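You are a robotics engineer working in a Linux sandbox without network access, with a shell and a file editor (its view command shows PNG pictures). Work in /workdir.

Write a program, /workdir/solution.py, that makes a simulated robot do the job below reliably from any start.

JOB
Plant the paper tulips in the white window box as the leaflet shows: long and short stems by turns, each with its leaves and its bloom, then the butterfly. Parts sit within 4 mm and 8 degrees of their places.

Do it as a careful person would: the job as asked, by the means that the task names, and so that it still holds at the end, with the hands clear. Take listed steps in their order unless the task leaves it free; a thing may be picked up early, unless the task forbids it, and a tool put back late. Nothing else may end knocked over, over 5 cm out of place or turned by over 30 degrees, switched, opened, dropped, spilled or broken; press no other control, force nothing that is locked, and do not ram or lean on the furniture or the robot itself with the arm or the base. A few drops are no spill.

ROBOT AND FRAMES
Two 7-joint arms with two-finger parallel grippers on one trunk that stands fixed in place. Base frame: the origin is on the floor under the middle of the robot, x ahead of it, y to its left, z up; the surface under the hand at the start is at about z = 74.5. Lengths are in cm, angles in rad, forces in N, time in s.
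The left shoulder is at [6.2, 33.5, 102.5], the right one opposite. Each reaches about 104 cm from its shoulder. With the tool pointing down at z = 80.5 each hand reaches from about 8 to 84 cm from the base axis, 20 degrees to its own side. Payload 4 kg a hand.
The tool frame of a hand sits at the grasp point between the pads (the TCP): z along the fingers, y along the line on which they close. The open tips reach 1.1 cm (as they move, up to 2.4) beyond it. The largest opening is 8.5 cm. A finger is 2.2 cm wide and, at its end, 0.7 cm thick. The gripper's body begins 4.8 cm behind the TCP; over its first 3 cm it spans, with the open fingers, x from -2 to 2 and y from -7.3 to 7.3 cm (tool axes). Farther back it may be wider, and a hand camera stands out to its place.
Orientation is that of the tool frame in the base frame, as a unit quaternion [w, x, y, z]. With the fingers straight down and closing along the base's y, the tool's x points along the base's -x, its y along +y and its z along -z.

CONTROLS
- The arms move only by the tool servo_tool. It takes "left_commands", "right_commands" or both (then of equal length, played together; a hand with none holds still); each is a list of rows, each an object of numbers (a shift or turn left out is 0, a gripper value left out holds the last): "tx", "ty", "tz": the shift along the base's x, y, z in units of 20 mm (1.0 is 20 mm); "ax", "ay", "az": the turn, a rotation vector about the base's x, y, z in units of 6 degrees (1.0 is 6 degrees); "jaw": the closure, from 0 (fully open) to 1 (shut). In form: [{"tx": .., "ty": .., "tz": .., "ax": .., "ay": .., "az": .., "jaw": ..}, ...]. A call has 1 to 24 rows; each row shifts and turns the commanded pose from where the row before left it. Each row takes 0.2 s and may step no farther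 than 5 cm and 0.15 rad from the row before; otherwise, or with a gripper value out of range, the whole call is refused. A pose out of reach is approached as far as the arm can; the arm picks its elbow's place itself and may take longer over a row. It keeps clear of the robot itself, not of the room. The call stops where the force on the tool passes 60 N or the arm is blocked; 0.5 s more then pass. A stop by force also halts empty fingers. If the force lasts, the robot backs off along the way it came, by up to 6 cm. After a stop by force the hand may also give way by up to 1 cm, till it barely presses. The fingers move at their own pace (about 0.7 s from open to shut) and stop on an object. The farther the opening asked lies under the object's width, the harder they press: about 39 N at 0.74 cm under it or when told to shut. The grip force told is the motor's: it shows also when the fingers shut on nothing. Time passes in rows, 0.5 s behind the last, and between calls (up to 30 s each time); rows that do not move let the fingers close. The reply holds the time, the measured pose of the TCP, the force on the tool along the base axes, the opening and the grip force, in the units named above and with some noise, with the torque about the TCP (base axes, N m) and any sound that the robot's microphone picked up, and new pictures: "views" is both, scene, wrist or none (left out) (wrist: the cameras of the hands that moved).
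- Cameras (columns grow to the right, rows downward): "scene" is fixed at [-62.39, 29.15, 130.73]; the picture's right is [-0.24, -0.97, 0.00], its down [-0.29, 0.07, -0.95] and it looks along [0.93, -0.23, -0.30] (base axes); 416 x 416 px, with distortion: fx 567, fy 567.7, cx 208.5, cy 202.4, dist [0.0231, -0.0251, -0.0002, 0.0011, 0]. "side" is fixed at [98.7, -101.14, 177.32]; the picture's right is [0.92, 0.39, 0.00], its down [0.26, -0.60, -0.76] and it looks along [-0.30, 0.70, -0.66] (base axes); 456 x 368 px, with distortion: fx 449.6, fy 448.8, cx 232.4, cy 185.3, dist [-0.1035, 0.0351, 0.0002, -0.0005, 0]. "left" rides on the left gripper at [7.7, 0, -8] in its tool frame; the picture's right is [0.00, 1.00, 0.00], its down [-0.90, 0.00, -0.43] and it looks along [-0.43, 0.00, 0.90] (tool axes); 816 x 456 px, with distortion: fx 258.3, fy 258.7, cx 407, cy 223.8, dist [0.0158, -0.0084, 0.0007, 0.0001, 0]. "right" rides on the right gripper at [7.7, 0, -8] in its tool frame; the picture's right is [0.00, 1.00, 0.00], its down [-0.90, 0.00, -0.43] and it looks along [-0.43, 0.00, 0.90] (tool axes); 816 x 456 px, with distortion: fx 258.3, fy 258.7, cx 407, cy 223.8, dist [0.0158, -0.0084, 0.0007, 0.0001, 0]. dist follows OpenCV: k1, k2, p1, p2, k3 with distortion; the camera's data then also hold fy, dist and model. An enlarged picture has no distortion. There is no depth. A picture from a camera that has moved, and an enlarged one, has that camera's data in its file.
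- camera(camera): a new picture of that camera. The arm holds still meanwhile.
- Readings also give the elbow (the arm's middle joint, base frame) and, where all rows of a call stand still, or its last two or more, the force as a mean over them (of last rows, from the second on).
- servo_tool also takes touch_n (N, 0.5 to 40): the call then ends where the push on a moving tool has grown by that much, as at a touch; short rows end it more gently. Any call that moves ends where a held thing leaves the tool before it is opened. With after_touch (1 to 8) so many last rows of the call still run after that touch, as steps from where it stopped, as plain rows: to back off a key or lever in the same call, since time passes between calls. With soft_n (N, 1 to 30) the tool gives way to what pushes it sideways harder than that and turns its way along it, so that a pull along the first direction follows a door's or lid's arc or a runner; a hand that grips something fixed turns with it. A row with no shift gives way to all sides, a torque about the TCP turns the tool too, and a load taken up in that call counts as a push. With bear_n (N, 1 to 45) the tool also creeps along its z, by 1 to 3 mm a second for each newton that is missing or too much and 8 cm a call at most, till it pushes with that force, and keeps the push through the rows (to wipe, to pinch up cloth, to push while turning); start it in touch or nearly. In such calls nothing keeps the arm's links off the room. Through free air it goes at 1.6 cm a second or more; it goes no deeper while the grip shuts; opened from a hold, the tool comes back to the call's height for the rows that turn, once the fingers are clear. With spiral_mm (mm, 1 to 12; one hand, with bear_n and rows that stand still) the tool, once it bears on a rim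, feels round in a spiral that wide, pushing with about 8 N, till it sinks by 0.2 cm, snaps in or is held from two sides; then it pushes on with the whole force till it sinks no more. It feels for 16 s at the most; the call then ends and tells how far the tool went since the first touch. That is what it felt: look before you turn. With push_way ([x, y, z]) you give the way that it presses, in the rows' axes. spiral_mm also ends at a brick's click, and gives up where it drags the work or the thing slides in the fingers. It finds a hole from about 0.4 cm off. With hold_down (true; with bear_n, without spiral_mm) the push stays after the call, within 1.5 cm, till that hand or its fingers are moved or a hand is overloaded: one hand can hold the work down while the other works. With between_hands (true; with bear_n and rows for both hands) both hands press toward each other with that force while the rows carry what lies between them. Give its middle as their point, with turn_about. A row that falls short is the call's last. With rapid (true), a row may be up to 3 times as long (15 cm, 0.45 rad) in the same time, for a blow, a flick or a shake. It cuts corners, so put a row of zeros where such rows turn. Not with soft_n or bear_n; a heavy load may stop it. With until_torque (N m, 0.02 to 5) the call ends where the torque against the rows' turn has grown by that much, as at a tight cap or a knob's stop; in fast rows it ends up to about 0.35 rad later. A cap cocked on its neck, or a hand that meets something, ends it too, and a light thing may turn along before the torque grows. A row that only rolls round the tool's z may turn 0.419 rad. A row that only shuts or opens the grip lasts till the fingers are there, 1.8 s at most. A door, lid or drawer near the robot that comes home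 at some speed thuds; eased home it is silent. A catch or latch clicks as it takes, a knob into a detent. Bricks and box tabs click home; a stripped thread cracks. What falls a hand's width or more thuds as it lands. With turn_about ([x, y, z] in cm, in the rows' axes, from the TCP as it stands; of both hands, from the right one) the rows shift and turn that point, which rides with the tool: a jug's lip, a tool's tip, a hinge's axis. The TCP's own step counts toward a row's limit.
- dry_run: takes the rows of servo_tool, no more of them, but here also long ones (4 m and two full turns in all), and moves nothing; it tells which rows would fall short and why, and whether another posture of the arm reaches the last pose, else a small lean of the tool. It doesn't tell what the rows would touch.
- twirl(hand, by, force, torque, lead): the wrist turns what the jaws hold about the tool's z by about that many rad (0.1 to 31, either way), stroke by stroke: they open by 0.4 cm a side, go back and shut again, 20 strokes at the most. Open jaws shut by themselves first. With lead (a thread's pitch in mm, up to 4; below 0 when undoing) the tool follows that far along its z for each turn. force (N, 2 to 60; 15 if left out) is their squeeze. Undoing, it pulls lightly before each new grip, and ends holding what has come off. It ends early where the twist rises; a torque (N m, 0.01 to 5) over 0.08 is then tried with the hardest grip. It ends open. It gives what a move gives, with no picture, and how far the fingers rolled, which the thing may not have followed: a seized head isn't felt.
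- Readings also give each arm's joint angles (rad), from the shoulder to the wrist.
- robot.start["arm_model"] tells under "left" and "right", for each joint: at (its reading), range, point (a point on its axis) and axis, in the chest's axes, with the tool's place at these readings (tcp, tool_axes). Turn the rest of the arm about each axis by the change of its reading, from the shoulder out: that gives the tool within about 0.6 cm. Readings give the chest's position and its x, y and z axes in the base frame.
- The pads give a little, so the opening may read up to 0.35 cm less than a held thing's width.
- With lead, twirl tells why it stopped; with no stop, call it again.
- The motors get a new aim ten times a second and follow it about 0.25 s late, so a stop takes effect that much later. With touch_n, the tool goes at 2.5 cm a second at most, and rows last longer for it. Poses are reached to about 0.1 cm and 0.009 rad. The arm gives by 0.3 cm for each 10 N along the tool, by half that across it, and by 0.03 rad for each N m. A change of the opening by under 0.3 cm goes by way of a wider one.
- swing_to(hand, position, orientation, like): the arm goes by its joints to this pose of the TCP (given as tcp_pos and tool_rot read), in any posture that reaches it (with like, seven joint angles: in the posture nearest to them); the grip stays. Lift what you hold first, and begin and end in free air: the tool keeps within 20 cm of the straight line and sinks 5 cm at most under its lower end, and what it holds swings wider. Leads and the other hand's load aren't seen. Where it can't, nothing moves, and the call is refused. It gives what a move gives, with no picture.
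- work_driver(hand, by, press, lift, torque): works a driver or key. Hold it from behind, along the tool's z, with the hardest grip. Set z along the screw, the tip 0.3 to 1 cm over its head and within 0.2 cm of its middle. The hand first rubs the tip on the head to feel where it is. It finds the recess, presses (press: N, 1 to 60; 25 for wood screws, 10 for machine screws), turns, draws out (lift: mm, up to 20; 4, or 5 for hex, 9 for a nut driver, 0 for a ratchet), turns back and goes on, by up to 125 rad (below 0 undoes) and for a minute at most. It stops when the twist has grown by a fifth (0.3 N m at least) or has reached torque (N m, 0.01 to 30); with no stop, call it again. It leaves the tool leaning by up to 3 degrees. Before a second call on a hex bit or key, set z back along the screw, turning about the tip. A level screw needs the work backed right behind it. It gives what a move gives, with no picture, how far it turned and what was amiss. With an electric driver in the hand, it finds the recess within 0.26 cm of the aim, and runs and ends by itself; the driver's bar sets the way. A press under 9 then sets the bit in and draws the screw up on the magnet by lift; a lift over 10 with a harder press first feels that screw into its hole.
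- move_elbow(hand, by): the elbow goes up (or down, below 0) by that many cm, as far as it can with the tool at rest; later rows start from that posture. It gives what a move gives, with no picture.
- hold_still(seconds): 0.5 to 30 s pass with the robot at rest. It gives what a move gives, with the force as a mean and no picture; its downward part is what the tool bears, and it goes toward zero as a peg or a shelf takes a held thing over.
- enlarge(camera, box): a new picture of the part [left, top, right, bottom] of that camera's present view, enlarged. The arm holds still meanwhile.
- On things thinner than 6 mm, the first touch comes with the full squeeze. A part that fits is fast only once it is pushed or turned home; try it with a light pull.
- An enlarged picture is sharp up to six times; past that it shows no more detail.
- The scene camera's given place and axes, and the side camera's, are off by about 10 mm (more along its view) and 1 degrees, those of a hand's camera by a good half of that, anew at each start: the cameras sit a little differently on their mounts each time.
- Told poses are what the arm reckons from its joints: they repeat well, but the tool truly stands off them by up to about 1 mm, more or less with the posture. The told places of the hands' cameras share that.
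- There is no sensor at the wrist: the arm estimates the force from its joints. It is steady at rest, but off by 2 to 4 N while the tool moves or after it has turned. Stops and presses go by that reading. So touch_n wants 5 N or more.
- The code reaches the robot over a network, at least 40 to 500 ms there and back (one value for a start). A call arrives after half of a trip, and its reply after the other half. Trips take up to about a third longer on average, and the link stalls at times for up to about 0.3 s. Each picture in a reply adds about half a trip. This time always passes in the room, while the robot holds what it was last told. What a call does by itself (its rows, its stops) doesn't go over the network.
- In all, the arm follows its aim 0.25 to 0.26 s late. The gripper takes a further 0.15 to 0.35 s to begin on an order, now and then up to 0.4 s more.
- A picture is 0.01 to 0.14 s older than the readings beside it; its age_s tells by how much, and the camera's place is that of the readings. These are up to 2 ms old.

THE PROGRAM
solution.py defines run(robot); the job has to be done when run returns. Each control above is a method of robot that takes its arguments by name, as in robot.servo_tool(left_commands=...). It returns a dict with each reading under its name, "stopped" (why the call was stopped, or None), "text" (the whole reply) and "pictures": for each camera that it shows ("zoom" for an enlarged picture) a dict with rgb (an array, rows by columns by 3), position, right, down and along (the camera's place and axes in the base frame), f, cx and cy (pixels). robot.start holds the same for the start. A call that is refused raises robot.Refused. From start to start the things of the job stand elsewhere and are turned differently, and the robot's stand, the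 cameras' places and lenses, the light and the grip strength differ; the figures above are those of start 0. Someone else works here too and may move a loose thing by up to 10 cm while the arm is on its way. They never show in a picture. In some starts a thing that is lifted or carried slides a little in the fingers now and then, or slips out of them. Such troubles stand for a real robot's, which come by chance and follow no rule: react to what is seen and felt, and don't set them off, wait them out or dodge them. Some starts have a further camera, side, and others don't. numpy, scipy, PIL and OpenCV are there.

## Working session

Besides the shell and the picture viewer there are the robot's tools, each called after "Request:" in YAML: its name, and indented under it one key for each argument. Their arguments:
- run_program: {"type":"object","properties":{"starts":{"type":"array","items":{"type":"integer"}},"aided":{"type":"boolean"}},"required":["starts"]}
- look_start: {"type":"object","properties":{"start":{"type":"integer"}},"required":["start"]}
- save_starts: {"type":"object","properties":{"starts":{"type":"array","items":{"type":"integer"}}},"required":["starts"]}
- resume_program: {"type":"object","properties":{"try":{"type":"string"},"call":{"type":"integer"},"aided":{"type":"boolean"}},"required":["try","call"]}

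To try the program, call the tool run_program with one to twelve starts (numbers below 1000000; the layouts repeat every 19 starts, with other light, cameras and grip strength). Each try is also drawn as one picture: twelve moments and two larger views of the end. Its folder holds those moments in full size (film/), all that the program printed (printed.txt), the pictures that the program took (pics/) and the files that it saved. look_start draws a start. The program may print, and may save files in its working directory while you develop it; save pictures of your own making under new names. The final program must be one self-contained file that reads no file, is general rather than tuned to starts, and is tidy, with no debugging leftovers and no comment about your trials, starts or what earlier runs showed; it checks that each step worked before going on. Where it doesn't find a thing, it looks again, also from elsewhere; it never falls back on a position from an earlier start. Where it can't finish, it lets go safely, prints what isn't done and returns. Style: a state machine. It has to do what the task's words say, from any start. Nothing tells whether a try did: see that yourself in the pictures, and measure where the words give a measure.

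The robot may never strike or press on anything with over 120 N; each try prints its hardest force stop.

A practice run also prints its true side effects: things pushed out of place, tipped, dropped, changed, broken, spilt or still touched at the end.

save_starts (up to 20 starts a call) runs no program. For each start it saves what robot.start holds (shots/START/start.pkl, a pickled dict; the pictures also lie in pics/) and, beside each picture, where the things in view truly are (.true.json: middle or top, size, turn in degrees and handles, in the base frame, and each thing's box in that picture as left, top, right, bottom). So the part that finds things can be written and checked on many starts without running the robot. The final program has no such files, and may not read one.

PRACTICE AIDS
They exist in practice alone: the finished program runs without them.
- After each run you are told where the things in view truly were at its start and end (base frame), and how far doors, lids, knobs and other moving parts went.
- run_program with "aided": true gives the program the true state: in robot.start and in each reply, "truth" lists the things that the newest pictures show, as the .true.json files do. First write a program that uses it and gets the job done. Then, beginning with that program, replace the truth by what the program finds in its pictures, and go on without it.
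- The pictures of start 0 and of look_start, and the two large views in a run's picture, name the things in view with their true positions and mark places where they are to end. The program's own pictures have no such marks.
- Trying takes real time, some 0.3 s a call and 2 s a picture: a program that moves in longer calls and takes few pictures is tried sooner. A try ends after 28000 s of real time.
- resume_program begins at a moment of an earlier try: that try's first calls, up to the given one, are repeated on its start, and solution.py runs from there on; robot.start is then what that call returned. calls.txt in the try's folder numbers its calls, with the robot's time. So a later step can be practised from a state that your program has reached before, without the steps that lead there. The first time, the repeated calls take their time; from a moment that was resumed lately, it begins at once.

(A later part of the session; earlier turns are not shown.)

```bash
cd /workdir && cat src/h_plan* && cat dev_tail.py build.sh
```

```text
# ---------------------------------------------------------------------------------------------
# Grips, and routes that bring a part to its goal

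STAND_OFF = 5.5


@dataclass(eq=False)
class Grip:
    """A way to hold a part: the tool's pose in the part's frame, the width between the pads, the opening
    to come with, and the motion, in the tool frame, by which the part lines up as the pads close."""
    hold: np.ndarray
    width: float
    opening: float
    cost: float = 0
    for_planting: bool = True
    lining_up: np.ndarray = field(default_factory=pose)


def can_straddle(grip, points):
    """Whether the open hand comes to a grip without meeting the part, given by points."""
    way_in = np.array([backed(grip.hold, distance) for distance in (0, 1.5, 3, 4.5)])
    return bool(cloud_gap(hand_shape(grip.opening), way_in, points).min() > 0.25)


def pinches(shape, contact, depth, width, cost, for_planting=True, lined_up=None, play=1.2):
    """The grips at a contact frame, with the finger tips depth beyond it, that the shape itself allows.
    If the pads come askew, lined_up is where the contact frame lies once they have closed."""
    grips = []
    for side in turns_about_z(2):
        offset = pose((depth - tip_reach(width)) * Z) @ side
        lining_up = inverse((contact if lined_up is None else lined_up) @ offset) @ contact @ offset
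        grip = Grip(contact @ offset, width, round(width + play, 1), cost, for_planting, lining_up)
        grips += [grip] * can_straddle(grip, shape.skin)
    return grips


def leaning(spot, tilt, heading=0):
    """A contact frame that closes along x. Its fingers point down, leaning toward y by tilt degrees."""
    return pose(spot) @ turn(Z, heading) @ turn(X, tilt) @ frame((0, 0, 0), X, -Z)


def rod_depth(tilt, inset):
    """The depth at which the pads' leading corner is inset beyond a rod's axis."""
    return (inset - PAD_WIDTH / 2 * abs(np.cos(np.radians(tilt)))) / np.sin(np.radians(tilt))


@lru_cache(maxsize=None)
def grips_for(shape):
    options = []
    if shape in STEMS:
        top = shape.corners[:, 2].max()
        options += [(leaning((0, 0, top - 1.5), tilt), 1.2, 1.0, tilt / 60) for tilt in (0, 15, 30, 45, 60, 90)]
        options += [(leaning((0, 0, top - below), tilt), rod_depth(tilt, 0.38), 1.0, 2.5 + abs(tilt - 90) / 30)
                    for below in (2.5, 5) for tilt in (45, 65, 90)]
    elif shape is BUTTERFLY:
        options += [(leaning((0, 0, height), tilt, heading), rod_depth(tilt, inset), 0.8, cost + abs(tilt - 80) / 80)
                    for height, inset, cost in ((5.4, 1.3, 0), (5.0, 0.7, 0.5), (5.6, 0.38, 1.2),
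                                                (3.0, 0.7, 2), (5.2, 0.22, 3))
                    for tilt in (35, 50, 70, 90, 115) for heading in range(0, 360, 15)]
    elif shape is BLOOM:
        options += [(leaning((0, 0, 2.2), tilt), 0.7, 3.55, abs(tilt - 45) / 70) for tilt in range(0, 181, 15)]
    else:
        options += leaf_pinches()
    return [grip for option in options for grip in pinches(shape, *option)]


def leaf_pinches():
    """A leaf pair is held by the two edges of a blade, by a blade's faces, or by its sleeve."""
    waist, blade = (0, -1.67, 4.43), frame((0, 2.3, 5.1), (0, 0.93, -0.365), (0, -0.365, -0.93))
    for tilt, heading in product((0, 15, 30, 42, 55, 68, 80, 90), (0, -13, 13, -26, 26)):
        cost = abs(tilt - 50) / 60 + abs(heading) / 8
        yield leaning(waist, tilt, heading), 0.9, 2.55, cost, True, leaning(waist, tilt)
    for swing in range(-90, 91, 15):
        yield blade @ turn(Y, swing), 1.0, 0.7, 1.5
    for swing, roll in product((-30, -15, 0, 15, 30), (22, 40)):
        near_tip = blade @ pose(-0.3 * Z) @ turn(Y, swing)
        yield near_tip @ turn(X, roll), 0.9, 0.7, 2 + roll / 15, False, near_tip, 1.5 + roll / 40
    for sign in (-1, 1):
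        for swing in (45, 60, 75, 90):
            yield blade @ turn(Y, sign * swing), rod_depth(swing, 0.85), 0.7, 2
        for (swing, inset), outward in product(((105, 0.7), (120, 0.7), (134, 0.7), (140, 0.58), (144, 0.42)),
                                               (-0.3, 0.2, 0.8)):
            corner = blade @ pose((sign * inset, 0, -outward)) @ turn(Y, sign * swing)
            yield corner @ pose(sign * PAD_WIDTH / 2 * X), 0, 0.7, swing / 25 + outward - 2 * inset, False
    for tilt in range(90, 181, 15):
        yield leaning((0, 0, 1.3), tilt), 0.6, 2.05, 1, False


def makeshift_grips(part):
    """Grips from above, of any kind, whose pads close on opposite points of the part as it lies."""
    leans = [np.eye(4)] + [spin @ turn(Y, tilt) @ inverse(spin)
                           for tilt in (12, 25, 40, 55, 70) for spin in turns_about_z(12)]
    turns = inverse(pose(axes=part.place[:3, :3])) @ np.array([lean @ spin @ turn(X, 180)
                                                               for lean in leans for spin in turns_about_z(12)])
    skin, grips = part.shape.skin, []
    for target, depth in product(Shape.thin_out(np.vstack([part.shape.core, part.shape.points]), 2.2), (0.25, 0.9)):
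        target = skin[length(skin - target) < length(skin - target).min() + 1.3].mean(0)
        tips = moved(turns, target + depth * turns[:, :3, 2])
        x, y, z = np.moveaxis(carry(inverse(tips), skin), -1, 0)
        under = (np.abs(x) < PAD_WIDTH / 2) & (z < 0) & (z > -PAD_LENGTH)
        rows, low, high = np.arange(len(tips)), np.where(under, y, 9).argmin(1), np.where(under, y, -9).argmax(1)
        width, middle = y[rows, high] - y[rows, low], (y[rows, high] + y[rows, low]) / 2
        skew = np.hypot(x[rows, high] - x[rows, low], z[rows, high] - z[rows, low]) / (width + 0.5)
        inner = np.where(under & (z < -0.25), y, np.nan)
        taper = width - (np.fmax.reduce(inner, 1) - np.fmin.reduce(inner, 1))
        for i in np.flatnonzero((width > 0.4) & (width < 6.5) & (skew < 0.8) & (taper < 0.15)):
            opening = np.ceil(width[i] / 0.7 + 1) * 0.7
            hold = tips[i] @ pose((0, middle[i], -tip_reach(width[i])))
            cost = 3 + width[i] + 3 * skew[i] + length(target - part.shape.middle) / 3
            grips.append(Grip(hold, width[i], round(opening, 1), cost, False))
    return [grip for grip in grips if can_straddle(grip, part.shape.points)]


@dataclass(eq=False)
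class Station:
    """A place for a part, the shift that takes the part from there clear of all else, the cost of using it,
    and the motion by which the part settles when it is let go there."""
    place: np.ndarray
    lift: np.ndarray
    cost: float = 0
    settling: np.ndarray = field(default_factory=pose)

    @classmethod
    def at(cls, place, shape, obstacles, aside=np.zeros(3), **details):
        lifts = aside + np.arange(1.5, 19, 0.5)[:, None] * Z
        gaps = obstacles.gap(carry(place, shape.points) + lifts[:, None]).min(1)
        return cls(place, lifts[(gaps >= min(1.1, gaps.max() - 0.1)).argmax()], **details)

    @classmethod
    def of(cls, part, scene, obstacles):
        """The station that a part is at. From under the leaflet it has to be drawn out sideways."""
        (left, _, _), (right, _, _) = LEAFLET[0]
        x, behind, _ = carry(inverse(scene.kit @ LEAFLET_LEAN), part.points).T
        under = x[(behind > 0.3) & (x > left - 0.7) & (x < right + 0.7)]
        aside = min(left - 0.9 - under.max(), right + 0.9 - under.min(), key=abs) if len(under) else 0
        return cls.at(part.place, part.shape, obstacles, aside * scene.kit[:3, 0])

    def way_out(self, tool):
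        """The tool poses that take the part away from here."""
        sideways = [0.7 * Z, self.lift * (1, 1, 0) + 0.7 * Z] if self.lift[:2].any() else []
        return [moved(tool, shift) for shift in (*sideways, self.lift + 0.5 * Z)]


def tool_costs(arms, tools, lifts, opening, obstacles):
    """What it costs each arm to come to each tool pose along the fingers, and to lift from it."""
    gap, cost = np.full(len(tools), 2.0), np.zeros((len(arms), len(tools)))
    stops = [tools, backed(tools, STAND_OFF), moved(tools, lifts), backed(tools, STAND_OFF / 2)]
    stops += [moved(tools, lifts * (1, 1, share)) for share in (0.25, 0.5, 0.75)]
    if lifts[:, :2].any():
        stops += [moved(tools, lifts * (share, share, 0) + 0.7 * Z) for share in np.linspace(0.1, 1, 10)]
    for number, stop in enumerate(stops):
        for some in np.array_split(np.flatnonzero(np.isfinite(cost).any(0)), len(tools) // 3000 + 1):
            gap[some] = np.minimum(gap[some], obstacles.hand_gap(stop[some], opening))
            cost[:, gap < 0.25] = np.inf
            some = some[gap[some] >= 0.25]
            for row, arm in zip(cost, arms if number < 3 and len(some) else ()):
                strain, elbows = best_postures(arm.side, stop[some])
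                row[some] += np.where(obstacles.arm_gap(stop[some], elbows) > 1.5, strain / 4, np.inf)
    return cost + np.maximum(1.4 - gap, 0) ** 2 * 1.5


def access(arms, symmetries, stations, grips, obstacles):
    """Tool poses by station, grip and symmetry, and each arm's cost for them."""
    holds = symmetries @ np.array([grip.hold for grip in grips])[:, None]
    tools = np.array([station.place for station in stations])[:, None, None] @ holds
    lifts = np.broadcast_to(np.array([station.lift for station in stations])[:, None, None], (*tools.shape[:3], 3))
    openings = np.array([[grip.opening] for grip in grips])
    cost = np.full((len(arms), *tools.shape[:3]), np.inf)
    for opening in np.unique(openings):
        some = (openings == opening) & (tools[..., 2, 2] < 0.2)
        keys = np.round(np.c_[tools[some].reshape(-1, 16), lifts[some]] + 1e-4, 2)
        _, first, again = np.unique(keys, axis=0, return_index=True, return_inverse=True)
        cost[:, some] = tool_costs(arms, tools[some][first], lifts[some][first], opening, obstacles)[:, again.ravel()]
    return tools, cost


def brink(spots):
    """How near to the table's edge spots of the kit's frame are: 1 at the edge, 0 from 13 cm inward."""
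    low, high = np.array(TABLE)[:, :2]
    return np.maximum(1 - np.minimum(spots[..., :2] - low, high - spots[..., :2]).min(-1) / 13, 0)


def free_spots(scene, obstacles, count):
    """Roomy spots on the mat, in front of the box and beside it."""
    spots = np.array([(x, y, 0) for x in np.arange(-9, 47) for y in np.arange(-17.5, 4)])
    room = obstacles.tree.query(carry(scene.kit, spots + 2.5 * Z))[0]
    room = np.minimum(room, Boxes([block(*WINDOW_BOX)]).gap(spots + Z) - 1)
    merit = np.minimum(room, 6.5) - length(carry(scene.kit, spots) - (55, -15, 75)) / 15 - 4 * brink(spots)
    chosen = []
    for index in np.argsort(-merit):
        if room[index] > 2.8 and len(chosen) < count and all(length(spots[index] - spot) > 9 for spot in chosen):
            chosen.append(spots[index])
    return chosen


def rack_places(shape, last_hole):
    """Places for a rod in the rack, or in the box's last hole: where it is let go, where it settles, and the cost.
    The butterfly leans in the rack's wide holes."""
    waist, lean = pose(RACK_LEVEL / 2 * Z), turn(X, -8 if shape is BUTTERFLY else 0)
    for spin in turns_about_z(24 if shape is BUTTERFLY else 1):
        for place in (pose(hole - RACK_LEVEL * Z) @ spin for hole in RACK_HOLES[[0, 2, 4]]):
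            yield place, place @ waist @ lean @ inverse(waist), 5.5
        if last_hole:
            place = pose(HOLES[-1] - HOLE_DEPTH * Z) @ spin
            yield place, place, 4.5


def mat_places(scene, shape, obstacles, rest):
    """The like on the mat, for a part that rests this way up. One that is to lie is let go a little
    above the mat, which leaves the hand room."""
    resting = moved(rest, -carry(rest, shape.middle) * (1, 1, 0) - carry(rest, shape.corners)[:, 2].min() * Z)
    upright = rest[2, 2] > 0.999
    for spot, spin in product(free_spots(scene, obstacles, 3 if shape in RODS else 5),
                              turns_about_z(12 if upright else 8)):
        place = pose(spot) @ spin @ resting
        yield (place, place, 4) if upright else (moved(place, 0.9 * Z), place, 7)


def clear_stations(scene, shape, obstacles, places):
    """Stations at those of the places where the part has room."""
    stations = []
    for place, rest, cost in places:
        points = carry(scene.kit @ rest, shape.points)
        level = SOIL_LEVEL + 1 if place[2, 2] > 0.99 and shape in RODS else 0.8
        above = points[points[:, 2] > scene.kit[2, 3] + level]
        if min(obstacles.gap(above).min(initial=9), obstacles.tree.query(points)[0].min()) > 0.7:
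            settling, cost = scene.kit @ rest @ inverse(scene.kit @ place), cost + 3 * brink(carry(rest, shape.middle))
            stations.append(Station.at(scene.kit @ place, shape, obstacles, cost=cost, settling=settling))
    return stations


def way_stations(scene, shape, obstacles, last_hole):
    """Places where a part can be put down, upright or lying, to be gripped anew."""
    upright = rack_places(shape, last_hole) if shape in RODS else mat_places(scene, shape, obstacles, shape.rests[0])
    return clear_stations(scene, shape, obstacles, chain(upright, mat_places(scene, shape, obstacles, shape.rests[1])))


@dataclass(eq=False)
class Pick:
    cost: float
    arm: Arm
    tool: np.ndarray
    grip: Grip

    def resembles(self, arms, tools):
        """Which of these arms at these tool poses would make much the same pick."""
        alike = (angle_between(tools, self.tool) < 20) & (length(tools[..., :3, 3] - self.tool[:3, 3]) < 2)
        return np.array([alike & (arm is self.arm) for arm in arms])


class Route:
    """The ways to bring a part to a goal: at once, or with stops to grip it anew. With no goal, out of the way."""

    UNKNOWN = 30

    def __init__(self, scene, arms, part, goal=None, grips=None):
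        self.scene, self.arms, self.part = scene, arms, part
        self.shape, self.symmetries = part.shape, part.shape.symmetries
        self.obstacles, self.grips = scene.obstacles(but=[part]), grips or grips_for(part.shape)
        self.origin = Station.of(part, scene, self.obstacles)
        self.goal = None if goal is None else Station.at(goal, self.shape, self.obstacles)
        self.grip_costs = np.array([[grip.cost + arm.reluctance for grip in self.grips] for arm in arms])

    def access(self, stations, grips=None, arms=None):
        return access(arms or self.arms, self.symmetries, stations, grips or self.grips, self.obstacles)

    @cached_property
    def plantings(self):
        """The tool poses that plant the part, by grip and symmetry, and each arm's cost for them."""
        tools, cost = self.access([self.goal])
        return tools[0], np.where(np.c_[[grip.for_planting for grip in self.grips]], cost[:, 0], np.inf)

    @property
    def direct(self):
        """The cost of planting at once, by arm and grip."""
        return np.full(self.grip_costs.shape, np.inf) if self.goal is None else self.plantings[1].min(-1)

    @cached_property
    def detours(self):
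        """The way stations, the cost of going on from each, and the cost by arm and grip of going by them."""
        stations = way_stations(self.scene, self.shape, self.obstacles, self.shape is BUTTERFLY and bool(self.goal))
        if not stations:
            return [], np.empty(0), self.direct
        settled = [Station(station.settling @ station.place, station.lift) for station in stations]
        arrive, depart, onward = self.access(stations)[1].min(-1), self.access(settled)[1].min(-1), self.direct
        for _ in range(2):
            leave = (depart + (self.grip_costs + (onward if self.goal else 0))[:, None]).min((0, 2))
            leave = np.minimum(leave, self.UNKNOWN) + [station.cost for station in stations]
            onward = np.minimum(self.direct, (arrive + leave[:, None]).min(1))
        return stations, leave, onward

    def onward_costs(self, tools, roundabout):
        """The cost of the rest of the way from picks at these tool poses, by arm, grip and symmetry."""
        onward = np.full((len(self.arms), *tools.shape[:2]), np.inf)
        if self.goal:
            turning = angle_between(tools[:, :, None], self.plantings[0][:, None]) / 300
            onward = (self.plantings[1][:, :, None] + turning).min(-1)
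        return np.minimum(onward, self.detours[2][..., None] + 0.6) if roundabout else onward

    def picks(self, roundabout, failed):
        """Different ways to pick the part up, best first. Those like the failed ones cost more."""
        tools, cost = (values.squeeze(axis) for values, axis in zip(self.access([self.origin]), (0, 1)))
        total = cost + self.grip_costs[..., None] + self.onward_costs(tools, roundabout and np.isfinite(cost).any())
        for pick in failed:
            total += 5 * pick.resembles(self.arms, tools)
        picks = []
        while len(picks) < 8 and np.isfinite(total).any():
            a, g, s = np.unravel_index(total.argmin(), total.shape)
            picks.append(Pick(total[a, g, s], self.arms[a], tools[g, s], self.grips[g]))
            total[picks[-1].resembles(self.arms, tools)] = np.inf
        return picks

    def drops(self, arm, grip, tool):
        """Lists of stations to put the part at, each with a tool pose, best first: the goal, then the way stations."""
        def options(stations, onward, count):
            tools, cost = self.access(stations, [grip], [arm])
            total = cost[0, :, 0] + np.c_[onward] + angle_between(tools[:, 0], tool) / 200
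            best = np.unravel_index(np.argsort(total, axis=None)[:min(np.isfinite(total).sum(), count)], total.shape)
            return [(stations[i], tools[i, 0, s]) for i, s in zip(*best)]

        if self.goal and grip.for_planting:
            yield options([self.goal], [0], 6)
        if self.detours[0]:
            yield options(*self.detours[:2], 8)

    def sequels(self, pick):
        """Series of tool poses that take the part from a pick all the way to a station."""
        for station, tool in next(filter(None, self.drops(pick.arm, pick.grip, pick.tool)), [])[:3]:
            yield [*self.origin.way_out(pick.tool), moved(tool, station.lift + 2 * Z), tool]


class Twist(Route):
    """The ways to set a part straight while it stays on its stem or in its hole."""

    def __init__(self, scene, arms, part, goal):
        super().__init__(scene, arms, part, goal, [grip for grip in grips_for(part.shape) if grip.for_planting])
        self.origin = Station(part.place, np.zeros(3))

    def places(self):
        return straight_path([self.part.place, self.shape.most_like(self.goal.place, self.part.place)], 0.5, 0.15)

    def onward_costs(self, tools, roundabout):
        places = self.places()[1:]
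        cost = self.access([Station(place, np.zeros(3)) for place in places])[1]
        return (np.maximum.accumulate(cost, 1) + angle_between(places, places[-1])[:, None, None] / 4).min(1)

    def course(self, pick, tool):
        """The tool poses that take the part from where it is toward the goal, as far as they are clear."""
        tools = self.places() @ inverse(self.part.place) @ tool
        cost = tool_costs([pick.arm], tools[1:], np.zeros((len(tools) - 1, 3)), pick.grip.opening, self.obstacles)[0]
        return list(tools[:1 + np.argmin([*np.isfinite(cost), False])])

    def sequels(self, pick):
        yield self.course(pick, pick.tool)


class Rescue(Route):
    """The ways to take a part that no proper grip can reach, and to lay it down in the open as it lay."""

    def __init__(self, scene, arms, part):
        super().__init__(scene, arms, part, grips=makeshift_grips(part))
        self.symmetries, self.rest = np.eye(4)[None], pose(axes=(inverse(scene.kit) @ part.place)[:3, :3])

    @cached_property
    def detours(self):
        places = mat_places(self.scene, self.shape, self.obstacles, self.rest)
        stations = clear_stations(self.scene, self.shape, self.obstacles, places)
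        return stations, np.array([station.cost for station in stations]), np.zeros(self.grip_costs.shape)


def part_above(scene, part, place):
    """A part that is in the way of lifting this one from a place, or of lowering it there; or None."""
    points, guided = carry(place, part.shape.points), scene.mouth(part, place) is not None
    for other in scene.located(but=[part]):
        if scene.mouth(other, other.place) is None or guided and other.shape not in RODS:
            apart = other.points[:, None] - points
            rises = apart[length(apart[..., :2]) < 0.4][:, 2]
            if (rises > 0).any() and (guided or np.median(rises) > 0 and rises.min() < 2.5):
                return other
    return None


# ---------------------------------------------------------------------------------------------
# The leaflet's steps


@dataclass(eq=False)
class Task:
    """A part of this name at this place in the kit's frame, on the stem that another task plants."""
    name: str
    shape: Shape
    hole: int
    place: np.ndarray
    stem: "Task" = None

    def errors(self, part, scene):
        """How far a part is from this task's place, in cm and in degrees."""
        goal = scene.kit @ self.place
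        place = self.shape.most_like(part.place, goal)
        angle = np.degrees(np.arccos(min(place[2, 2], 1))) if self.shape in STEMS else angle_between(place, goal)
        return length(carry(place, self.shape.middle) - carry(goal, self.shape.middle)), angle

    def doer(self, scene):
        """The part that sits in this task's place, or None."""
        for part in scene.located():
            if part.name == self.name and np.less(self.errors(part, scene), (0.36, 6)).all():
                return part
        return None


def leaflet():
    """The tasks in their order: long stems, short stems, leaves, blooms, and the butterfly."""
    feet = [pose(hole - HOLE_DEPTH * Z) for hole in HOLES]
    stems = {hole: Task("long stem", LONG_STEM, hole, feet[hole]) for hole in (0, 2, 4)}
    stems.update({hole: Task("short stem", SHORT_STEM, hole, feet[hole]) for hole in (1, 3)})
    leaves = [Task("leaf pair", LEAF, hole, pose(HOLES[hole]), stems[hole]) for hole in range(5)]
    blooms = [Task(f"{BLOOM_ORDER[hole]} bloom", BLOOM, hole,
                   moved(feet[hole], 2 * stems[hole].shape.core - SOCKET_DEPTH * Z), stems[hole])
              for hole in (1, 3, 0, 2, 4)]
    return [*stems.values(), *leaves, *blooms, Task("butterfly", BUTTERFLY, 5, feet[5] @ turn(Z, 180))]


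TASKS = leaflet()




import pickle, time, traceback
np.set_printoptions(precision=2,suppress=True,linewidth=200)
LIMIT=3600;DROPS=0
LOG=open('log.txt','w');EV=[]
def log(*a):
    print(*a,file=LOG,flush=True)
_print=print
def print(*a,file=None,flush=False):
    if file is not None: return _print(*a,file=file,flush=True)
    log('PRINT',*a)
    if str(a[0]).startswith(('Not done','The window','Trace')): _print(*a)
class Proxy:
    def __init__(s,r): s.r=r;s.start=r.start;s.Refused=r.Refused;s.n=0;s.t=0;s.truth=None
    def __getattr__(s,name):
        def f(**k):
            s.n+=1
            if s.t>LIMIT: raise RuntimeError('dev time limit')
            j0=JOB.arm.joints
            try:
                R=getattr(s.r,name)(**k)
                if name=='swing_to': EV.append(('swing',s.n,k['hand'],j0,k['like'],True,JOB.hold,JOB.arm.width))
            except s.r.Refused as e: name=='swing_to' and EV.append(('swing',s.n,k['hand'],j0,k['like'],False,JOB.hold,JOB.arm.width));log('   refused',s.n,name,str(e)[:150]);raise
            s.t=R.get('time',s.t)
            if R.get('truth') is not None and name=='enlarge': s.truth=R['truth']
            side='left' if 'left_commands' in k or k.get('hand')=='left' else 'right'
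            if R.get('stopped'): log('   stop',s.n,str(R['stopped']).split(': ',1)[-1][:40],np.array(R[side+'_tcp_pos']),np.array(R[side+'_wrist_force']))
            if 'heard' in R.get('text',''): log('   sound',s.n,[l for l in R['text'].split('\n') if 'heard' in l])
            if name!='enlarge': EV.append(('move',s.n,side,R[side+'_tcp_pos'],R[side+'_wrist_force'],R[side+'_grip_width'],R[side+'_joint angles'],R[side+'_tool_rot']))
            return R
        return f
def terr(part,P=None):
    P=part.place if P is None else P
    T=RB.truth
    if isinstance(T,dict): T=T.get('things')
    if not T or P is None: return ''
    key={'long':'long','shor':'short','leaf':'leaf','butt':'butterfly'}.get(part.name[:4],part.colour)
    T=[t for t in T if key in t['name']]
    if not T: return 'notruth'
    c=carry(P,(part.shape.corners.min(0)+part.shape.corners.max(0))/2)
    t=min(T,key=lambda t:length(np.array(t['centre'])-c))
    return 'err %s tilt %.1f/%s yaw %.0f/%s'%(c-t['centre'],np.degrees(np.arccos(np.clip(P[2,2],-1,1))),t.get('tilt'),np.degrees(np.arctan2(P[1,0],P[0,0])),t.get('yaw'))
def kp(J,p): return carry(inverse(J.scene.kit),p).round(1)
def desc(J,T):
    z=J.scene.kit[:3,:3].T@T[:3,2];return 'tilt %d az %d'%(np.degrees(np.arccos(-z[2])),np.degrees(np.arctan2(z[1],z[0])))
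_photo=Arm.photograph
def photo(self,points=None):
    v=_photo(self,points);v.n=RB.n
    EV.append(('view',RB.n,dict(opening=v.opening,focal=v.focal,centre=v.centre,told=v.told,size=v.size),self.side,JOB.scene.kit,[p.place for p in JOB.scene.parts],self.camera_error,JOB.route and JOB.scene.parts.index(JOB.part),RB.truth))
    return v
Arm.photograph=photo
_tr=Arm.travel;NW=[]
def travel(self,goal,obstacles,opening=None,load=None,then=(),low=False):
    st=(RB.n,self.side,self.tool,self.joints,self.width,goal,obstacles.solids.blocks,obstacles.points,opening,load,then)
    try: _tr(self,goal,obstacles,opening,load,then,low)
    except NoWay:
        if low or len(then)>3 or load is None and len(then)>2: raise
        log('   noway',len(NW),RB.n);NW.append(st)
        if len(NW)<40: pickle.dump(NW,open('noway.pkl','wb'))
        raise
Arm.travel=travel
_fh=fit_held
def fit_held(view,part,scene):
    P=_fh(view,part,scene)
    if P is None: log('   held',view.n,'None');return P
    t=Sight(view,part,P,scene).tally(P);d=inverse(view.tool)
    log('   held',view.n,'%d/%d %.2f'%(t.agreeing,t.failing,t.shown),'foot',(d@P-d@part.place)[:3,3],'rot',np.degrees(rotation_between(d@part.place,d@P)).round(1),terr(part,P))
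    return P
ST={'state':'','pending':None,'n':0,'plan':None}
_play=Arm.play
def let_go(self):
    o=self.opening;_play(self,[self.jaw(self.width+2.5),{'tx':0.},{'tx':0.},{'tx':0.}]);_play(self,[self.jaw(o),{'tx':0.},{'tx':0.}])
    ST['pending']=None;log('   FORCED DROP',JOB.part.name,kp(JOB,self.tool[:3,3]));self.stopped='forced drop';return False
def play(self,rows,**o):
    if ST['pending'] is not None and JOB.hold is not None:
        if ST['state']=='aim': return let_go(self)
        if ST['state']=='bring':
            if ST['pending']<len(rows):
                _play(self,rows[:ST['pending']]);return let_go(self)
            ST['pending']-=len(rows)
    return _play(self,rows,**o)
Arm.play=play
def wrap(name):
    f=getattr(Job,name)
    def g(J,*a):
        t0=time.process_time();n0=RB.n;ST['state']=name
        if name=='lift' and DROPS and J.route.goal:
            if ST['plan'] is None: ST['rng']=np.random.default_rng(int(1e4*abs(J.scene.kit[0,3]))%9973);ST['plan']=set(ST['rng'].choice(18,DROPS,replace=False))
            ST['pending']=int(ST['rng'].integers(1,22)) if ST['n'] in ST['plan'] else None;ST['n']+=1
        try: nx=f(J,*a)
        except Setback as e: log(n0,'%.0fs'%RB.t,name,'SETBACK',e);raise
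        except (ValueError,LookupError): log('BUG',traceback.format_exc());raise
        x='';S=J.scene
        if name in('survey','inspect','hunt'): x='missing %s'%[p.name for p in S.missing()]
        if name=='survey': x+=' kit %s %.2f cam %s %s'%(S.kit[:3,3],np.degrees(np.arctan2(S.kit[1,0],S.kit[0,0])),J.arm.camera_error[:3,3],np.degrees(rotation_between(np.eye(4),J.arm.camera_error)))
        if name=='choose':
            if nx==J.take_arm: k=J.picks[0];x='%s %s cost %.1f %s w %s %s%s'%(J.part.name,kp(J,J.part.middle),k.cost,k.arm.side,k.grip.width,desc(J,k.tool),' TWIST' if isinstance(J.route,Twist) else '' if J.route.goal else ' RESCUE' if isinstance(J.route,Rescue) else ' CLEAR')+' up %.2f'%J.part.place[2,2]
            else: x='-> %s %s'%(nx.__name__,[(p.name,kp(J,p.middle)) for p in S.located() if p.doubted])
        if name=='verify': x=nx.__name__+' '+terr(J.part)
        if name=='grasp': x='width %.2f'%J.arm.width
        if name=='bring': x=nx.__name__+(' goal ' if J.station is J.route.goal else ' stage %s up %.2f '%(kp(J,J.spot[:3,3]),J.spot[2,2]))+desc(J,J.spot@inverse(J.hold))
        if name=='aim' and J.mouth is not None: x='mouth %s'%(J.mouth-J.spot[:3,3])
        if name in('push_home',) or name=='insert' and nx!=J.push_home: x='%s left %s f %s'%(nx.__name__,(J.arm.tool@J.hold-J.spot)[:3,3],J.arm.force)
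        if name=='release': x='%s %s %s'%(len(J.part.sights),[np.array(t.errors(J.part,S)) for t in TASKS if t.name==J.part.name and t.errors(J.part,S)[0]<3],terr(J.part))
        c=time.process_time()-t0
        if x or c>3: log(n0,'%.0fs'%RB.t,name,x,'cpu %.0f'%c if c>3 else '')
        if name in('release','finish','survey'): pickle.dump(EV,open('ev.pkl','wb'))
        return nx
    g.__name__=name;setattr(Job,name,g)
for _n in 'find_box survey inspect hunt choose take_arm approach verify grasp twist lift bring aim insert push_home try_again set_down put_down release recover finish'.split(): wrap(_n)
def run(robot):
    global RB,JOB
    RB=Proxy(robot);JOB=Job(RB)
    if 'DEV_SETUP' in globals(): DEV_SETUP(JOB)
    try: JOB.run()
    except Exception: log(traceback.format_exc());_print(traceback.format_exc()[-400:])
    pickle.dump(EV,open('ev.pkl','wb'))
#!/bin/bash
cd /workdir; cat src/[a-z]_*.py > solution.py
[ "$1" = final ] || cat dev_tail.py >> solution.py
python -c "import ast;ast.parse(open('solution.py').read())"; python -m pyflakes solution.py 2>/dev/null | head; wc -l solution.py
```

```bash
cd /workdir && cat src/g_fit* src/f_box*
```

```text
# ---------------------------------------------------------------------------------------------
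# Fitting a part's shape to pictures


def outline(view, shape, place):
    """Points on the shape's outline in a view, their outward normals, and the piece of each."""
    scale = view.focal / view.project(carry(place, shape.middle))[1]
    points, normals, owners, hulls = [], [], [], []
    for index, piece in enumerate(shape.pieces):
        corners = carry(place, piece)
        order, pixels = view.hull(corners)
        sides = np.roll(pixels, -1, 0) - pixels
        outward = unit(sides[:, ::-1] * (1, -1))
        ends = np.cumsum(length(sides))
        marks = np.linspace(0, ends[-1], int(np.clip(ends[-1] / scale / 0.25, 4, 200)), endpoint=False) + 0.01
        side = np.minimum(np.searchsorted(ends, marks), len(ends) - 1)
        left = ((ends[side] - marks) / (length(sides)[side] + 1e-9))[:, None]
        points.append(left * corners[order[side]] + (1 - left) * corners[np.roll(order, -1)[side]])
        normals.append(outward[side])
        owners.append(np.full(len(side), index))
        hulls.append((outward, (outward * pixels).sum(1)))
    points, normals, owners = map(np.concatenate, (points, normals, owners))
    beyond = view.project(points)[0] + 1.5 * normals
    free = np.all([(beyond @ outward.T - limits).max(1) > 0 for outward, limits in hulls], axis=0)
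    return points[free], normals[free], owners[free]


@dataclass
class Tally:
    """How many points of an outline lie on an edge, how many do not, and what share of it shows."""
    agreeing: int
    failing: int
    shown: float

    @property
    def confirms(self):
        return self.shown > 0.2 and self.agreeing > 1.5 * self.failing

    @property
    def refutes(self):
        return self.shown > 0.3 and self.agreeing < 0.7 * self.failing


class Sight:
    """What one view can tell of one part."""

    def __init__(self, view, part, place, scene):
        self.view, self.part, self.screens = view, part, scene.screens()
        depth = view.project(carry(place, part.shape.middle))[1]
        self.clutter = view.cover(other for other in scene.located(but=[part])
                                  if other.colour == part.colour or view.project(other.middle)[1] < depth)

    def edges(self, place, reach):
        """The outline's points that show, their normals, the offsets in cm of the edges seen beside
        them, the blur of these in cm, and the share of the outline that shows."""
        view, part = self.view, self.part
        points, normals, owners = outline(view, part.shape, place)
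        pixels, depth = view.project(points)
        shown = view.shows(points, self.screens) & ~view.read(self.clutter, pixels)
        points, normals, owners, pixels, depth = (v[shown] for v in (points, normals, owners, pixels, depth))
        scale, offsets = view.focal / depth, np.full(len(points), np.inf)
        wooden = (owners == 0) & (part.shape is BUTTERFLY)
        for colour, some in (("wood", wooden), (part.colour, ~wooden)):
            if some.any():
                offsets[some] = view.edge_offsets(pixels[some], normals[some], colour, reach * scale.mean())
        return points, normals, offsets / scale, 0.25 / scale + 0.002 * depth + 0.01, shown.sum() / max(len(shown), 1)

    def tally(self, place, slack=0.05):
        points, _, offsets, blur, shown = self.edges(place, 0.4 + 1.5 * slack)
        stretch = length(points - self.view.eye) / self.view.project(points)[1]
        agreeing = int((np.abs(offsets) < slack * stretch + 1.5 * blur).sum())
        return Tally(agreeing, len(offsets) - agreeing, shown)

    def equations(self, place, reach, within):
        """Weighted rows that tie a small motion, in the frame within, to the edges."""
        points, normals, offsets, blur, _ = self.edges(place, reach)
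        found = np.isfinite(offsets)
        points, normals, offsets, blur = (v[found] for v in (points, normals, offsets, blur))
        local = carry(inverse(self.view.camera), points)
        ways = np.c_[normals, -(normals * local[:, :2]).sum(1) / local[:, 2]] @ self.view.camera[:3, :3].T
        ways = ways @ within[:3, :3]
        weights = 0.35 / blur / (1 + (offsets / np.maximum(0.4 * reach, 2 * blur)) ** 2)
        return np.c_[ways, np.cross(carry(inverse(within), points), ways), offsets] * weights[:, None]


@dataclass
class Guess:
    """An expected place, with the spread of its shifts (cm) and turns (degrees) in some frame."""
    place: np.ndarray
    within: np.ndarray
    spread: tuple = (2, 2, 2, 40, 40, 40)


def fit_place(sights, guess, reaches, start=None):
    """The place at which a part's outline best lies on the edges in all the views."""
    place = guess.place if start is None else start
    stiffness = 1 / np.r_[guess.spread[:3], np.radians(guess.spread[3:])]
    for reach in reaches:
        within = place @ inverse(guess.place) @ guess.within
        change = inverse(guess.within) @ within
        stray = np.r_[change[:3, 3], rotation_between(np.eye(4), change)]
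        rows = np.vstack([np.c_[np.diag(stiffness), -stray * stiffness], np.diag([2, 2, 2, 6, 6, 6, 0])[:6],
                          *(sight.equations(place, reach, within) for sight in sights)])
        step = np.linalg.lstsq(rows[:, :6], rows[:, 6], rcond=None)[0]
        place = within @ twisted(np.eye(4), step, np.zeros(3)) @ inverse(within) @ place
    return place


def resting_guess(part, place, scene):
    """What to expect of a part near this place: in a hole, on a stem, upright on a table, or none of these."""
    if part.shape in STEMS and place[2, 2] < 0:
        place = place @ part.shape.symmetries[-1]
    upright = frame(place[:3, 3], scene.kit[:3, 1] if part.shape in STEMS else place[:3, 1], Z)
    height = place[2, 3] - scene.kit[2, 3]
    holes = carry(scene.kit, np.vstack([HOLES, RACK_HOLES]))
    nearest = length(holes[:, :2] - carry(place, part.shape.core * Z)[:2]).argmin()
    reach = 2.2 if place[2, 3] < holes[nearest, 2] - 1 else 0.55
    if part.shape in RODS and place[2, 2] > 0.9 and length((holes[nearest] - place[:3, 3])[:2]) < reach:
        foot = holes[nearest] - (HOLE_DEPTH if nearest < len(HOLES) else RACK_LEVEL) * Z
        if part.shape is BUTTERFLY and nearest >= len(HOLES):
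            waist = foot + RACK_LEVEL / 2 * Z
            return Guess(pose(waist - RACK_LEVEL / 2 * place[:3, 2], place[:3, :3]), pose(waist),
                         (0.1, 0.1, 0.15, 8, 8, 40))
        return Guess(pose(foot, upright[:3, :3]), pose(holes[nearest]), (0.1, 0.1, 0.15, 2, 2, 40))
    mouth = scene.mouth(part, place)
    if mouth is not None and height > SOIL_LEVEL - 1:
        on_stem = pose((*mouth[:2], place[2, 3]), upright[:3, :3])
        return Guess(on_stem, on_stem, (0.2, 0.2, 1, 2, 2, 40))
    spot = carry(inverse(scene.kit), place[:3, 3])[:2]
    if place[2, 2] > 0.99 and abs(height) < 0.5 and min(*(spot - MAT[0][:2]), *(MAT[1][:2] - spot)) > 1.5:
        return Guess(moved(upright, -height * Z), pose(place[:3, 3]), (2, 2, 0.12, 0.4, 0.4, 40))
    if place[2, 2] > 0.99 and height < 0.5:
        return Guess(upright, upright, (2, 2, 2, 0.4, 0.4, 40))
    return Guess(place, pose(carry(place, part.shape.middle)))


def refit(part, place, sights, scene):
    """The part's place by these sights, starting from a rough one."""
    for reaches in ((0.9, 0.7, 0.5, 0.4), (0.3, 0.2, 0.15, 0.15)):
        place = fit_place(sights, resting_guess(part, place, scene), reaches)
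    return scene.threaded(part, place)


def spread_of(sights, point):
    """The widest angle between the lines of sight to a point, in degrees."""
    rays = unit(np.reshape([sight.view.eye - point for sight in sights], (-1, 3)))
    return np.degrees(np.arccos(np.clip((rays @ rays.T).min(initial=1), -1, 1)))


HELD_REACHES = (0.8, 0.6, 0.4, 0.3, 0.2, 0.15, 0.15)


def fit_gripped(view, part, scene):
    """The place of an upright part that has been gripped and not yet lifted."""
    sight = Sight(view, part, part.place, scene)
    place = fit_place([sight], Guess(part.place, pose(part.middle), (0.2, 0.2, 0.15, 0.5, 0.5, 4)), HELD_REACHES)
    return place if sight.tally(place).confirms else part.place


def fit_held(view, part, scene):
    """The place of the part in the fingers; None if the view refutes it. It most likely sits as it did,
    else it has slid a little, else it has sagged and swung about the pads, else it sits askew or has slid far."""
    sight, pads = Sight(view, part, part.place, scene), backed(view.tool, -1.3)
    expected = len(sight.edges(part.place, 0.3)[0])

    def slid(shift, *degrees):
        return twisted(part.place, np.r_[shift, pads[:3, :3] @ np.radians(degrees)], pads[:3, 3])

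    def merit(place):
        _, _, offsets, blur, _ = sight.edges(place, 0.3)
        return (np.exp(-(offsets / (1.5 * blur)) ** 2) - 0.3).sum() / max(len(offsets), expected, 1)

    swung = [slid(-sag * Z, 0, swing, 0) for sag, swing in product((0, 0.8, 1.8), (0, -10, 10, -25, 25, -45, 45))]
    askew = [slid(0 * Z, *degrees) for degrees in product((0, -14, 14), repeat=3)]
    far = [slid(pads[:3, :3] @ (x, 0, z), 0, swing, 0)
           for x, z, swing in product((-1.5, 0, 1.5), (-1.2, 0, 1.2), (-30, 0, 30))]
    usual = [(1, (0.1, 0.15, 0.1, 1.5, 1.5, 1.5), swung[:1]), (0.93, (0.25, 0.25, 0.25, 5, 5, 5), swung[:3]),
             (0.82, (1, 0.15, 1, 3, 20, 3), swung)]
    unusual = [(1, (0.4, 0.3, 0.4, 15, 15, 15), askew), (0.9, (2, 0.15, 2, 3, 35, 3), far)]
    for cases in (usual, unusual):
        fits = [(odds, fit_place([sight], Guess(part.place, pads, spread), HELD_REACHES, start))
                for odds, spread, starts in cases for start in starts]
        best = max(fits, key=lambda fit: fit[0] * merit(fit[1]))[1]
        if sight.tally(best).confirms:
            return best
        if not sight.tally(part.place, 0.2).refutes:
            return part.place
    return None


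# ---------------------------------------------------------------------------------------------
# Searching for parts

CELL = 0.5
SEARCH_CORNER, SEARCH_CELLS = np.array([-33, -31, -4.5]), np.array([204, 132, 60])


@lru_cache(maxsize=None)
def all_turns():
    """Orientations about 20 degrees apart."""
    return np.array([turn(Z, heading) @ turn(Y, tilt) @ turn(Z, spin)
                     for tilt in range(10, 180, 20) for spin in range(0, 360, 20)
                     for heading in np.linspace(0, 360, round(18 * np.sin(np.radians(tilt))), endpoint=False)])


class ColourHull:
    """The cells of space that have a colour in two views or more, and lack it in hardly any."""

    def __init__(self, views, colour, scene):
        self.views, self.grid = views, scene.kit @ pose(SEARCH_CORNER)
        self.screens, self.solids = scene.screens(), Boxes(scene.fixtures())
        coarse = np.argwhere(np.ones(SEARCH_CELLS // 3)) * 3 + 1
        near = self.holds(self.misses(coarse, colour), 1.2).reshape(SEARCH_CELLS // 3)
        cells = np.argwhere(np.kron(ndimage.binary_dilation(near), np.ones((3, 3, 3), bool)))
        cells = cells[self.solids.gap(self.points(cells)) > -0.3]
        misses = self.misses(cells, colour)
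        self.doubt = np.ones(SEARCH_CELLS, np.float32)
        self.doubt[tuple(cells.T)] = (np.nansum(np.minimum(misses, 1), 0) + 0.3) / (np.isfinite(misses).sum(0) + 1)
        cells = cells[self.holds(misses, 0)]
        self.cells = cells[self.screens.gap(self.points(cells)) > 0.7]

    def points(self, cells):
        return carry(self.grid, CELL * cells)

    def misses(self, cells, colour):
        """How far each view has each cell outside the colour, in cm; nan where it cannot tell."""
        result = np.full((len(self.views), len(cells)), np.nan, np.float32)
        for row, view in zip(result, self.views):
            own = view.mask(colour)
            if colour == "blue":
                own = ndimage.binary_closing(own, np.ones((11, 11)))
            outside = cv2.distanceTransform((~own).astype(np.uint8), cv2.DIST_L2, 3)
            others = np.any([view.mask(name) for name in COLOURS if name not in (colour, "wood")], axis=0)
            others = ndimage.binary_dilation(others) & (outside > 0)
            for first in range(0, len(cells), 8000):
                points = self.points(cells[first:first + 8000])
                pixels, depth = view.project(points)
                known = view.shows(points, self.screens) & ~view.read(others, pixels)
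                row[first:first + 8000][known] = (view.read(outside, pixels) * depth / view.focal)[known]
        return result

    @staticmethod
    def holds(misses, slack):
        votes = (misses < 0.2 + slack).sum(0)
        return (votes >= 2) & ((misses > 0.4 + slack).sum(0) <= votes // 5)

    def take_lump(self, known):
        """The largest connected group of cells that no known part accounts for; None if there is none."""
        for part in known:
            skin = cKDTree(carry(part.place, part.shape.skin))
            self.cells = self.cells[skin.query(self.points(self.cells), distance_upper_bound=1.2)[0] > 1.2]
        filled = np.zeros(SEARCH_CELLS, bool)
        filled[tuple(self.cells.T)] = True
        labels = ndimage.label(filled, np.ones((3, 3, 3)))[0][tuple(self.cells.T)]
        largest = labels == np.bincount(labels, minlength=1).argmax()
        return self.cells[largest] if largest.sum() >= 12 else None

    def discard(self, lump):
        self.cells = self.cells[cKDTree(lump).query(self.cells)[0] > 0]

    def places(self, shape, lump, turns, count):
        """Different places for a shape in a lump, with these turns, at which it best keeps within the colour."""
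        origins, probes = lump[np.argsort(self.doubt[tuple(lump.T)], kind="stable")[:400]], shape.points
        if shape is BUTTERFLY:
            origins = np.round(lump.mean(0)).astype(int) + np.array(list(product((-1, 0, 1), (-1, 0, 1), range(-2, 3))))
            probes = probes[probes[:, 1] > 0.45]
        probes = probes[::len(probes) // 40 + 1] - shape.core
        strides = np.array(self.doubt.strides) // self.doubt.itemsize
        offsets = np.round(carry(turns, probes) / CELL).astype(int) @ strides
        cost = np.array([self.doubt.take(origin + offsets, mode="clip").mean(1) for origin in origins @ strides])
        places, cost = moved(turns, CELL * origins[cost.argmin(0)]) @ pose(-shape.core), cost.min(0)
        if shape is BUTTERFLY:
            stick = carry(places, line((0, 0, 0.5), (0, 0, 9), 1.3)).reshape(-1, 3) / CELL
            misses = np.nan_to_num(np.minimum(self.misses(stick, "wood"), 1), nan=0.3).mean(0)
            cost += 0.3 * (misses + (self.solids.gap(self.points(stick)) < 0)).reshape(len(places), -1).mean(1)
        found = []
        for place in self.grid @ places[np.argsort(cost)[:200]]:
            if len(found) < count and all(shape.distance(place, other) > 0.5 * shape.radius for other in found):
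                found.append(place)
        return found

    def starts(self, shape, lump):
        """Likely places for a shape in a lump: at rest on a table, or leaning anyhow."""
        count = 9 if shape is BUTTERFLY else 1 if shape in STEMS else 2
        resting = [self.places(shape, lump, np.array(turns_about_z(36)) @ rest, count) for rest in shape.rests]
        return sum(resting, []) + self.places(shape, lump, all_turns(), count + 1)


class Match:
    """A part's best fit to some views from a rough place, and how well the views bear it out."""

    def __init__(self, part, start, views, scene):
        self.part, self.views, self.scene = part, views, scene
        sights = [Sight(view, part, start, scene) for view in views]
        self.place = refit(part, start, sights, scene)
        tallies = [sight.tally(self.place) for sight in sights]
        self.sights = [sight for sight, tally in zip(sights, tallies) if tally.confirms]
        self.agreeing, self.failing = sum(t.agreeing for t in tallies), sum(t.failing for t in tallies)
        self.score, self.middle = self.agreeing - self.failing, carry(self.place, part.shape.middle)

    @property
    def passes(self):
        """Whether views from different sides confirm it."""
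        in_the_open = Boxes(self.scene.fixtures()).gap(self.middle) > 0
        return in_the_open and self.score > 40 and spread_of(self.sights, self.middle) > 12

    @property
    def convinces(self):
        return self.passes and self.agreeing > 4 * self.failing

    def improved(self, hops):
        """The best of this match and those from places near it. The hops are in the part's frame."""
        starts = [self.place @ twisted(np.eye(4), hop, self.part.shape.middle) for hop in hops]
        return best_of([self, *(Match(self.part, start, self.views, self.scene) for start in starts)])

    def adopt(self):
        self.part.place, self.part.sights = self.place, []
        for sight in self.sights:
            self.part.keep(sight)


SPINS = np.outer((-0.6, 0.6), np.eye(6)[5])
HOPS = np.vstack([size * np.eye(6) for size in (-1, 1)] + [size * np.eye(6)[3:] for size in (-0.5, 0.5)])


def best_of(matches):
    return max(matches, key=lambda match: match.score)


def best_match(part, starts, points, views, scene):
    """The best match from these starts near some points."""
    def evidence(view):
        pixels, depth = view.project(points)
        coloured = view.read(view.mask(part.colour), pixels) & view.contains(pixels)
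        return coloured.sum() * (view.focal / depth.mean()) ** 0.3

    sights = [Sight(view, part, starts[0], scene) for view in sorted(views, key=evidence)[-3:]]
    places = [fit_place(sights, resting_guess(part, start, scene), (1.2, 0.9, 0.7, 0.5, 0.3)) for start in starts]
    places.sort(key=lambda place: sum(t.failing - t.agreeing for t in (sight.tally(place) for sight in sights)))
    best = best_of(Match(part, place, views, scene) for place in places[:3])
    return best if part.shape in STEMS else best.improved(SPINS)


def search(scene, views):
    """Locates those missing parts that show in two or more of the views."""
    for colour in dict.fromkeys(part.colour for part in scene.missing()):
        hull = ColourHull(views, colour, scene)
        for _ in range(16 if colour == "green" else 3):
            lump = hull.take_lump(scene.located())
            wanted = {part.name: part for part in scene.missing() if part.colour == colour}
            if lump is None or not wanted:
                break
            points = hull.points(lump)
            match = best_of(best_match(part, hull.starts(part.shape, lump) + likely_places(part, points, scene),
                                       points, views, scene)
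                            for part in wanted.values())
            for _ in range(2):
                if match.sights and not match.convinces:
                    match = match.improved(HOPS)
            if match.passes:
                match.adopt()
            else:
                hull.discard(lump)


def likely_places(part, points, scene):
    """Of the places that the leaflet gives for such a part, and of the holes for a stem, those near the points."""
    places = [scene.kit @ task.place for task in TASKS if task.name == part.name]
    if part.shape in STEMS:
        places = [scene.kit @ pose(foot) for foot in (*(HOLES - HOLE_DEPTH * Z), *(RACK_HOLES - RACK_LEVEL * Z))]
    return [place for place in places if length(points - carry(place, part.shape.core)).min() < 2]


# ---------------------------------------------------------------------------------------------
# Finding the window box, and calibrating a hand camera on its holes


def dark_spots(view, radius):
    """Pixels of small dark spots on a brownish ground, the plainest first."""
    rgb = view.rgb.astype(np.float32) + 8
    shade = np.log(rgb.mean(2))
    kernel = cv2.getStructuringElement(cv2.MORPH_ELLIPSE, (2 * int(radius * 1.8) + 3,) * 2)
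    depth = cv2.morphologyEx(cv2.GaussianBlur(shade, (0, 0), radius / 2), cv2.MORPH_BLACKHAT, kernel)
    around = cv2.GaussianBlur(rgb, (0, 0), 2 * radius)
    brown = (around[..., 0] > 1.1 * around[..., 2]) & (around[..., 0] > around[..., 1])
    rows, columns = np.nonzero((depth == cv2.dilate(depth, kernel)) & (depth > 0.12) & brown)
    order = np.argsort(-depth[rows, columns])[:120]
    return np.c_[columns, rows][order].astype(float)


def box_likeness(view, kit):
    """The share of a window box at this frame that shows as brown soil between white rims."""
    spots = np.array([[(x, side * y, SOIL_LEVEL) for y in (1.4, 2.8, 3.0, 3.2, 3.4, 3.6, 3.8)]
                      for x in np.arange(-1.0, 29) for side in (-1, 1)])
    seen = view.read(view.rgb, view.project(carry(kit, spots))[0]).astype(float)
    soil, rim = seen[:, 0], seen[:, 1:].min(2).max(1)
    return np.mean((soil[:, 0] > 1.1 * soil[:, 2]) & (soil[:, 0] > soil[:, 1]) & (rim > 1.5 * soil[:, 2]))


def find_kit(view):
    """The kit's frame, from a row of six dark spots in the window box; None if the view shows no such row."""
    level = SURFACE_HEIGHT + MAT_THICKNESS + SOIL_LEVEL
    spots = view.on_level(dark_spots(view, 0.5 * view.focal / (view.eye[2] - level)), level)
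    spots = spots[length(spots - view.eye) < 110]
    best, least = None, 0.35
    if len(spots) < len(HOLES):
        return None
    tree = cKDTree(spots)
    for first, last in combinations(spots, 2):
        if abs(length(last - first) / HOLES[-1, 0] - 1) < 0.12:
            if np.cross(Z, last - first) @ first < 0:
                first, last = last, first
            miss = tree.query(first + HOLES[:, :1] / HOLES[-1, 0] * (last - first))[0].max()
            if miss < least:
                kit = frame(first - SOIL_LEVEL * Z, np.cross(Z, last - first), Z)
                if box_likeness(view, kit) > 0.7:
                    best, least = kit, miss
    return best


def hole_pixel(view, hole, reach):
    """The middle of the round dark hole that shows within reach cm of its expected place, or None."""
    pixel, depth = view.project(hole)
    scale = view.focal / depth
    half = int((reach + 1.0) * scale) + 2
    if not view.contains(pixel, half):
        return None
    corner = np.round(pixel).astype(int) - half
    patch = view.rgb[corner[1]:corner[1] + 2 * half + 1, corner[0]:corner[0] + 2 * half + 1].astype(np.float32)
    shade = cv2.GaussianBlur(patch.mean(2), (0, 0), 0.6)
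    rim = carry(pose(hole), round_piece((0.5, 0)))
    spread = np.cov((view.project(rim)[0] - pixel).T, bias=True) * 2
    offsets = np.indices(shade.shape)[::-1].reshape(2, -1).T

    def radii(middle):
        away = offsets - middle
        return np.sqrt((away @ np.linalg.inv(spread) * away).sum(1)).reshape(shade.shape)

    smooth = cv2.GaussianBlur(shade, (0, 0), 0.25 * scale)
    contrast = smooth / (cv2.GaussianBlur(np.minimum(shade, np.median(shade)), (0, 0), 0.9 * scale) + 1)
    middle = offsets[np.where(length(offsets - half) < reach * scale, contrast.ravel(), 9).argmin()].astype(float)
    for _ in range(4):
        radius = radii(middle)
        ring, core = shade[(radius > 1.35) & (radius < 1.9)], shade[radius < 0.6]
        if len(core) < 3 or np.median(core) > 0.75 * np.median(ring):
            return None
        ground, dark = np.median(ring), np.median(core)
        weights = np.clip(2 * (ground - shade) / (ground - dark) - 0.5, 0, 1) * (radius < 1.45)
        middle = weights.ravel() @ offsets / weights.sum()
    fill = weights.sum() / (np.pi * np.sqrt(np.linalg.det(spread)))
    plain = np.percentile(np.abs(ring - ground), 90) < 0.6 * (ground - dark)
    return corner + middle if plain and 0.5 < fill < 1.4 else None


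def calibrate(arm, views, kit, holes, kit_is_known):
    """Fits the camera's true seat on the hand to the holes in the views. Returns the kit's frame, fitted too."""
    def unpack(values):
        place = twisted(kit, np.r_[values[6:9], 0, 0, values[9]], kit[:3, 3])
        return twisted(np.eye(4), values[:6], np.zeros(3)), place

    def misses(values):
        error, place = unpack(values)
        result = [values / np.r_[0.6, 0.6, 1.0, [0.012] * 3, kit_spread, [0.03] * 3 * len(views)]]
        for view, slack, found in zip(views, values[10:].reshape(-1, 3), sightings):
            camera = moved(view.told @ error, slack)
            result += [(view.project(carry(place, hole), camera)[0] - pixel) / 0.25 for hole, pixel in found]
        return np.concatenate(result)

    kit_spread = (0.04, 0.04, 0.04, 0.001) if kit_is_known else (3, 3, 0.06, 0.1)
    values, place = np.zeros(10 + 3 * len(views)), kit
    for reach in (2.0, 0.8, 0.4):
        pixels = [[(hole, hole_pixel(view, carry(place, hole), reach)) for hole in holes] for view in views]
        sightings = [[(hole, pixel) for hole, pixel in row if pixel is not None] for row in pixels]
        sightings = [found if len(found) >= 3 else [] for found in sightings]
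        if sum(map(bool, sightings)) < 4:
            raise Setback("too few views of the holes")
        fit = least_squares(misses, values, loss="soft_l1", f_scale=1.5)
        values = fit.x
        arm.camera_error, place = unpack(values)
    if np.median(np.abs(fit.fun[len(values):])) > 2:
        arm.camera_error = np.eye(4)
        raise Setback("the views of the holes disagree")
    arm.calibrated = True
    return kit if kit_is_known else place
```

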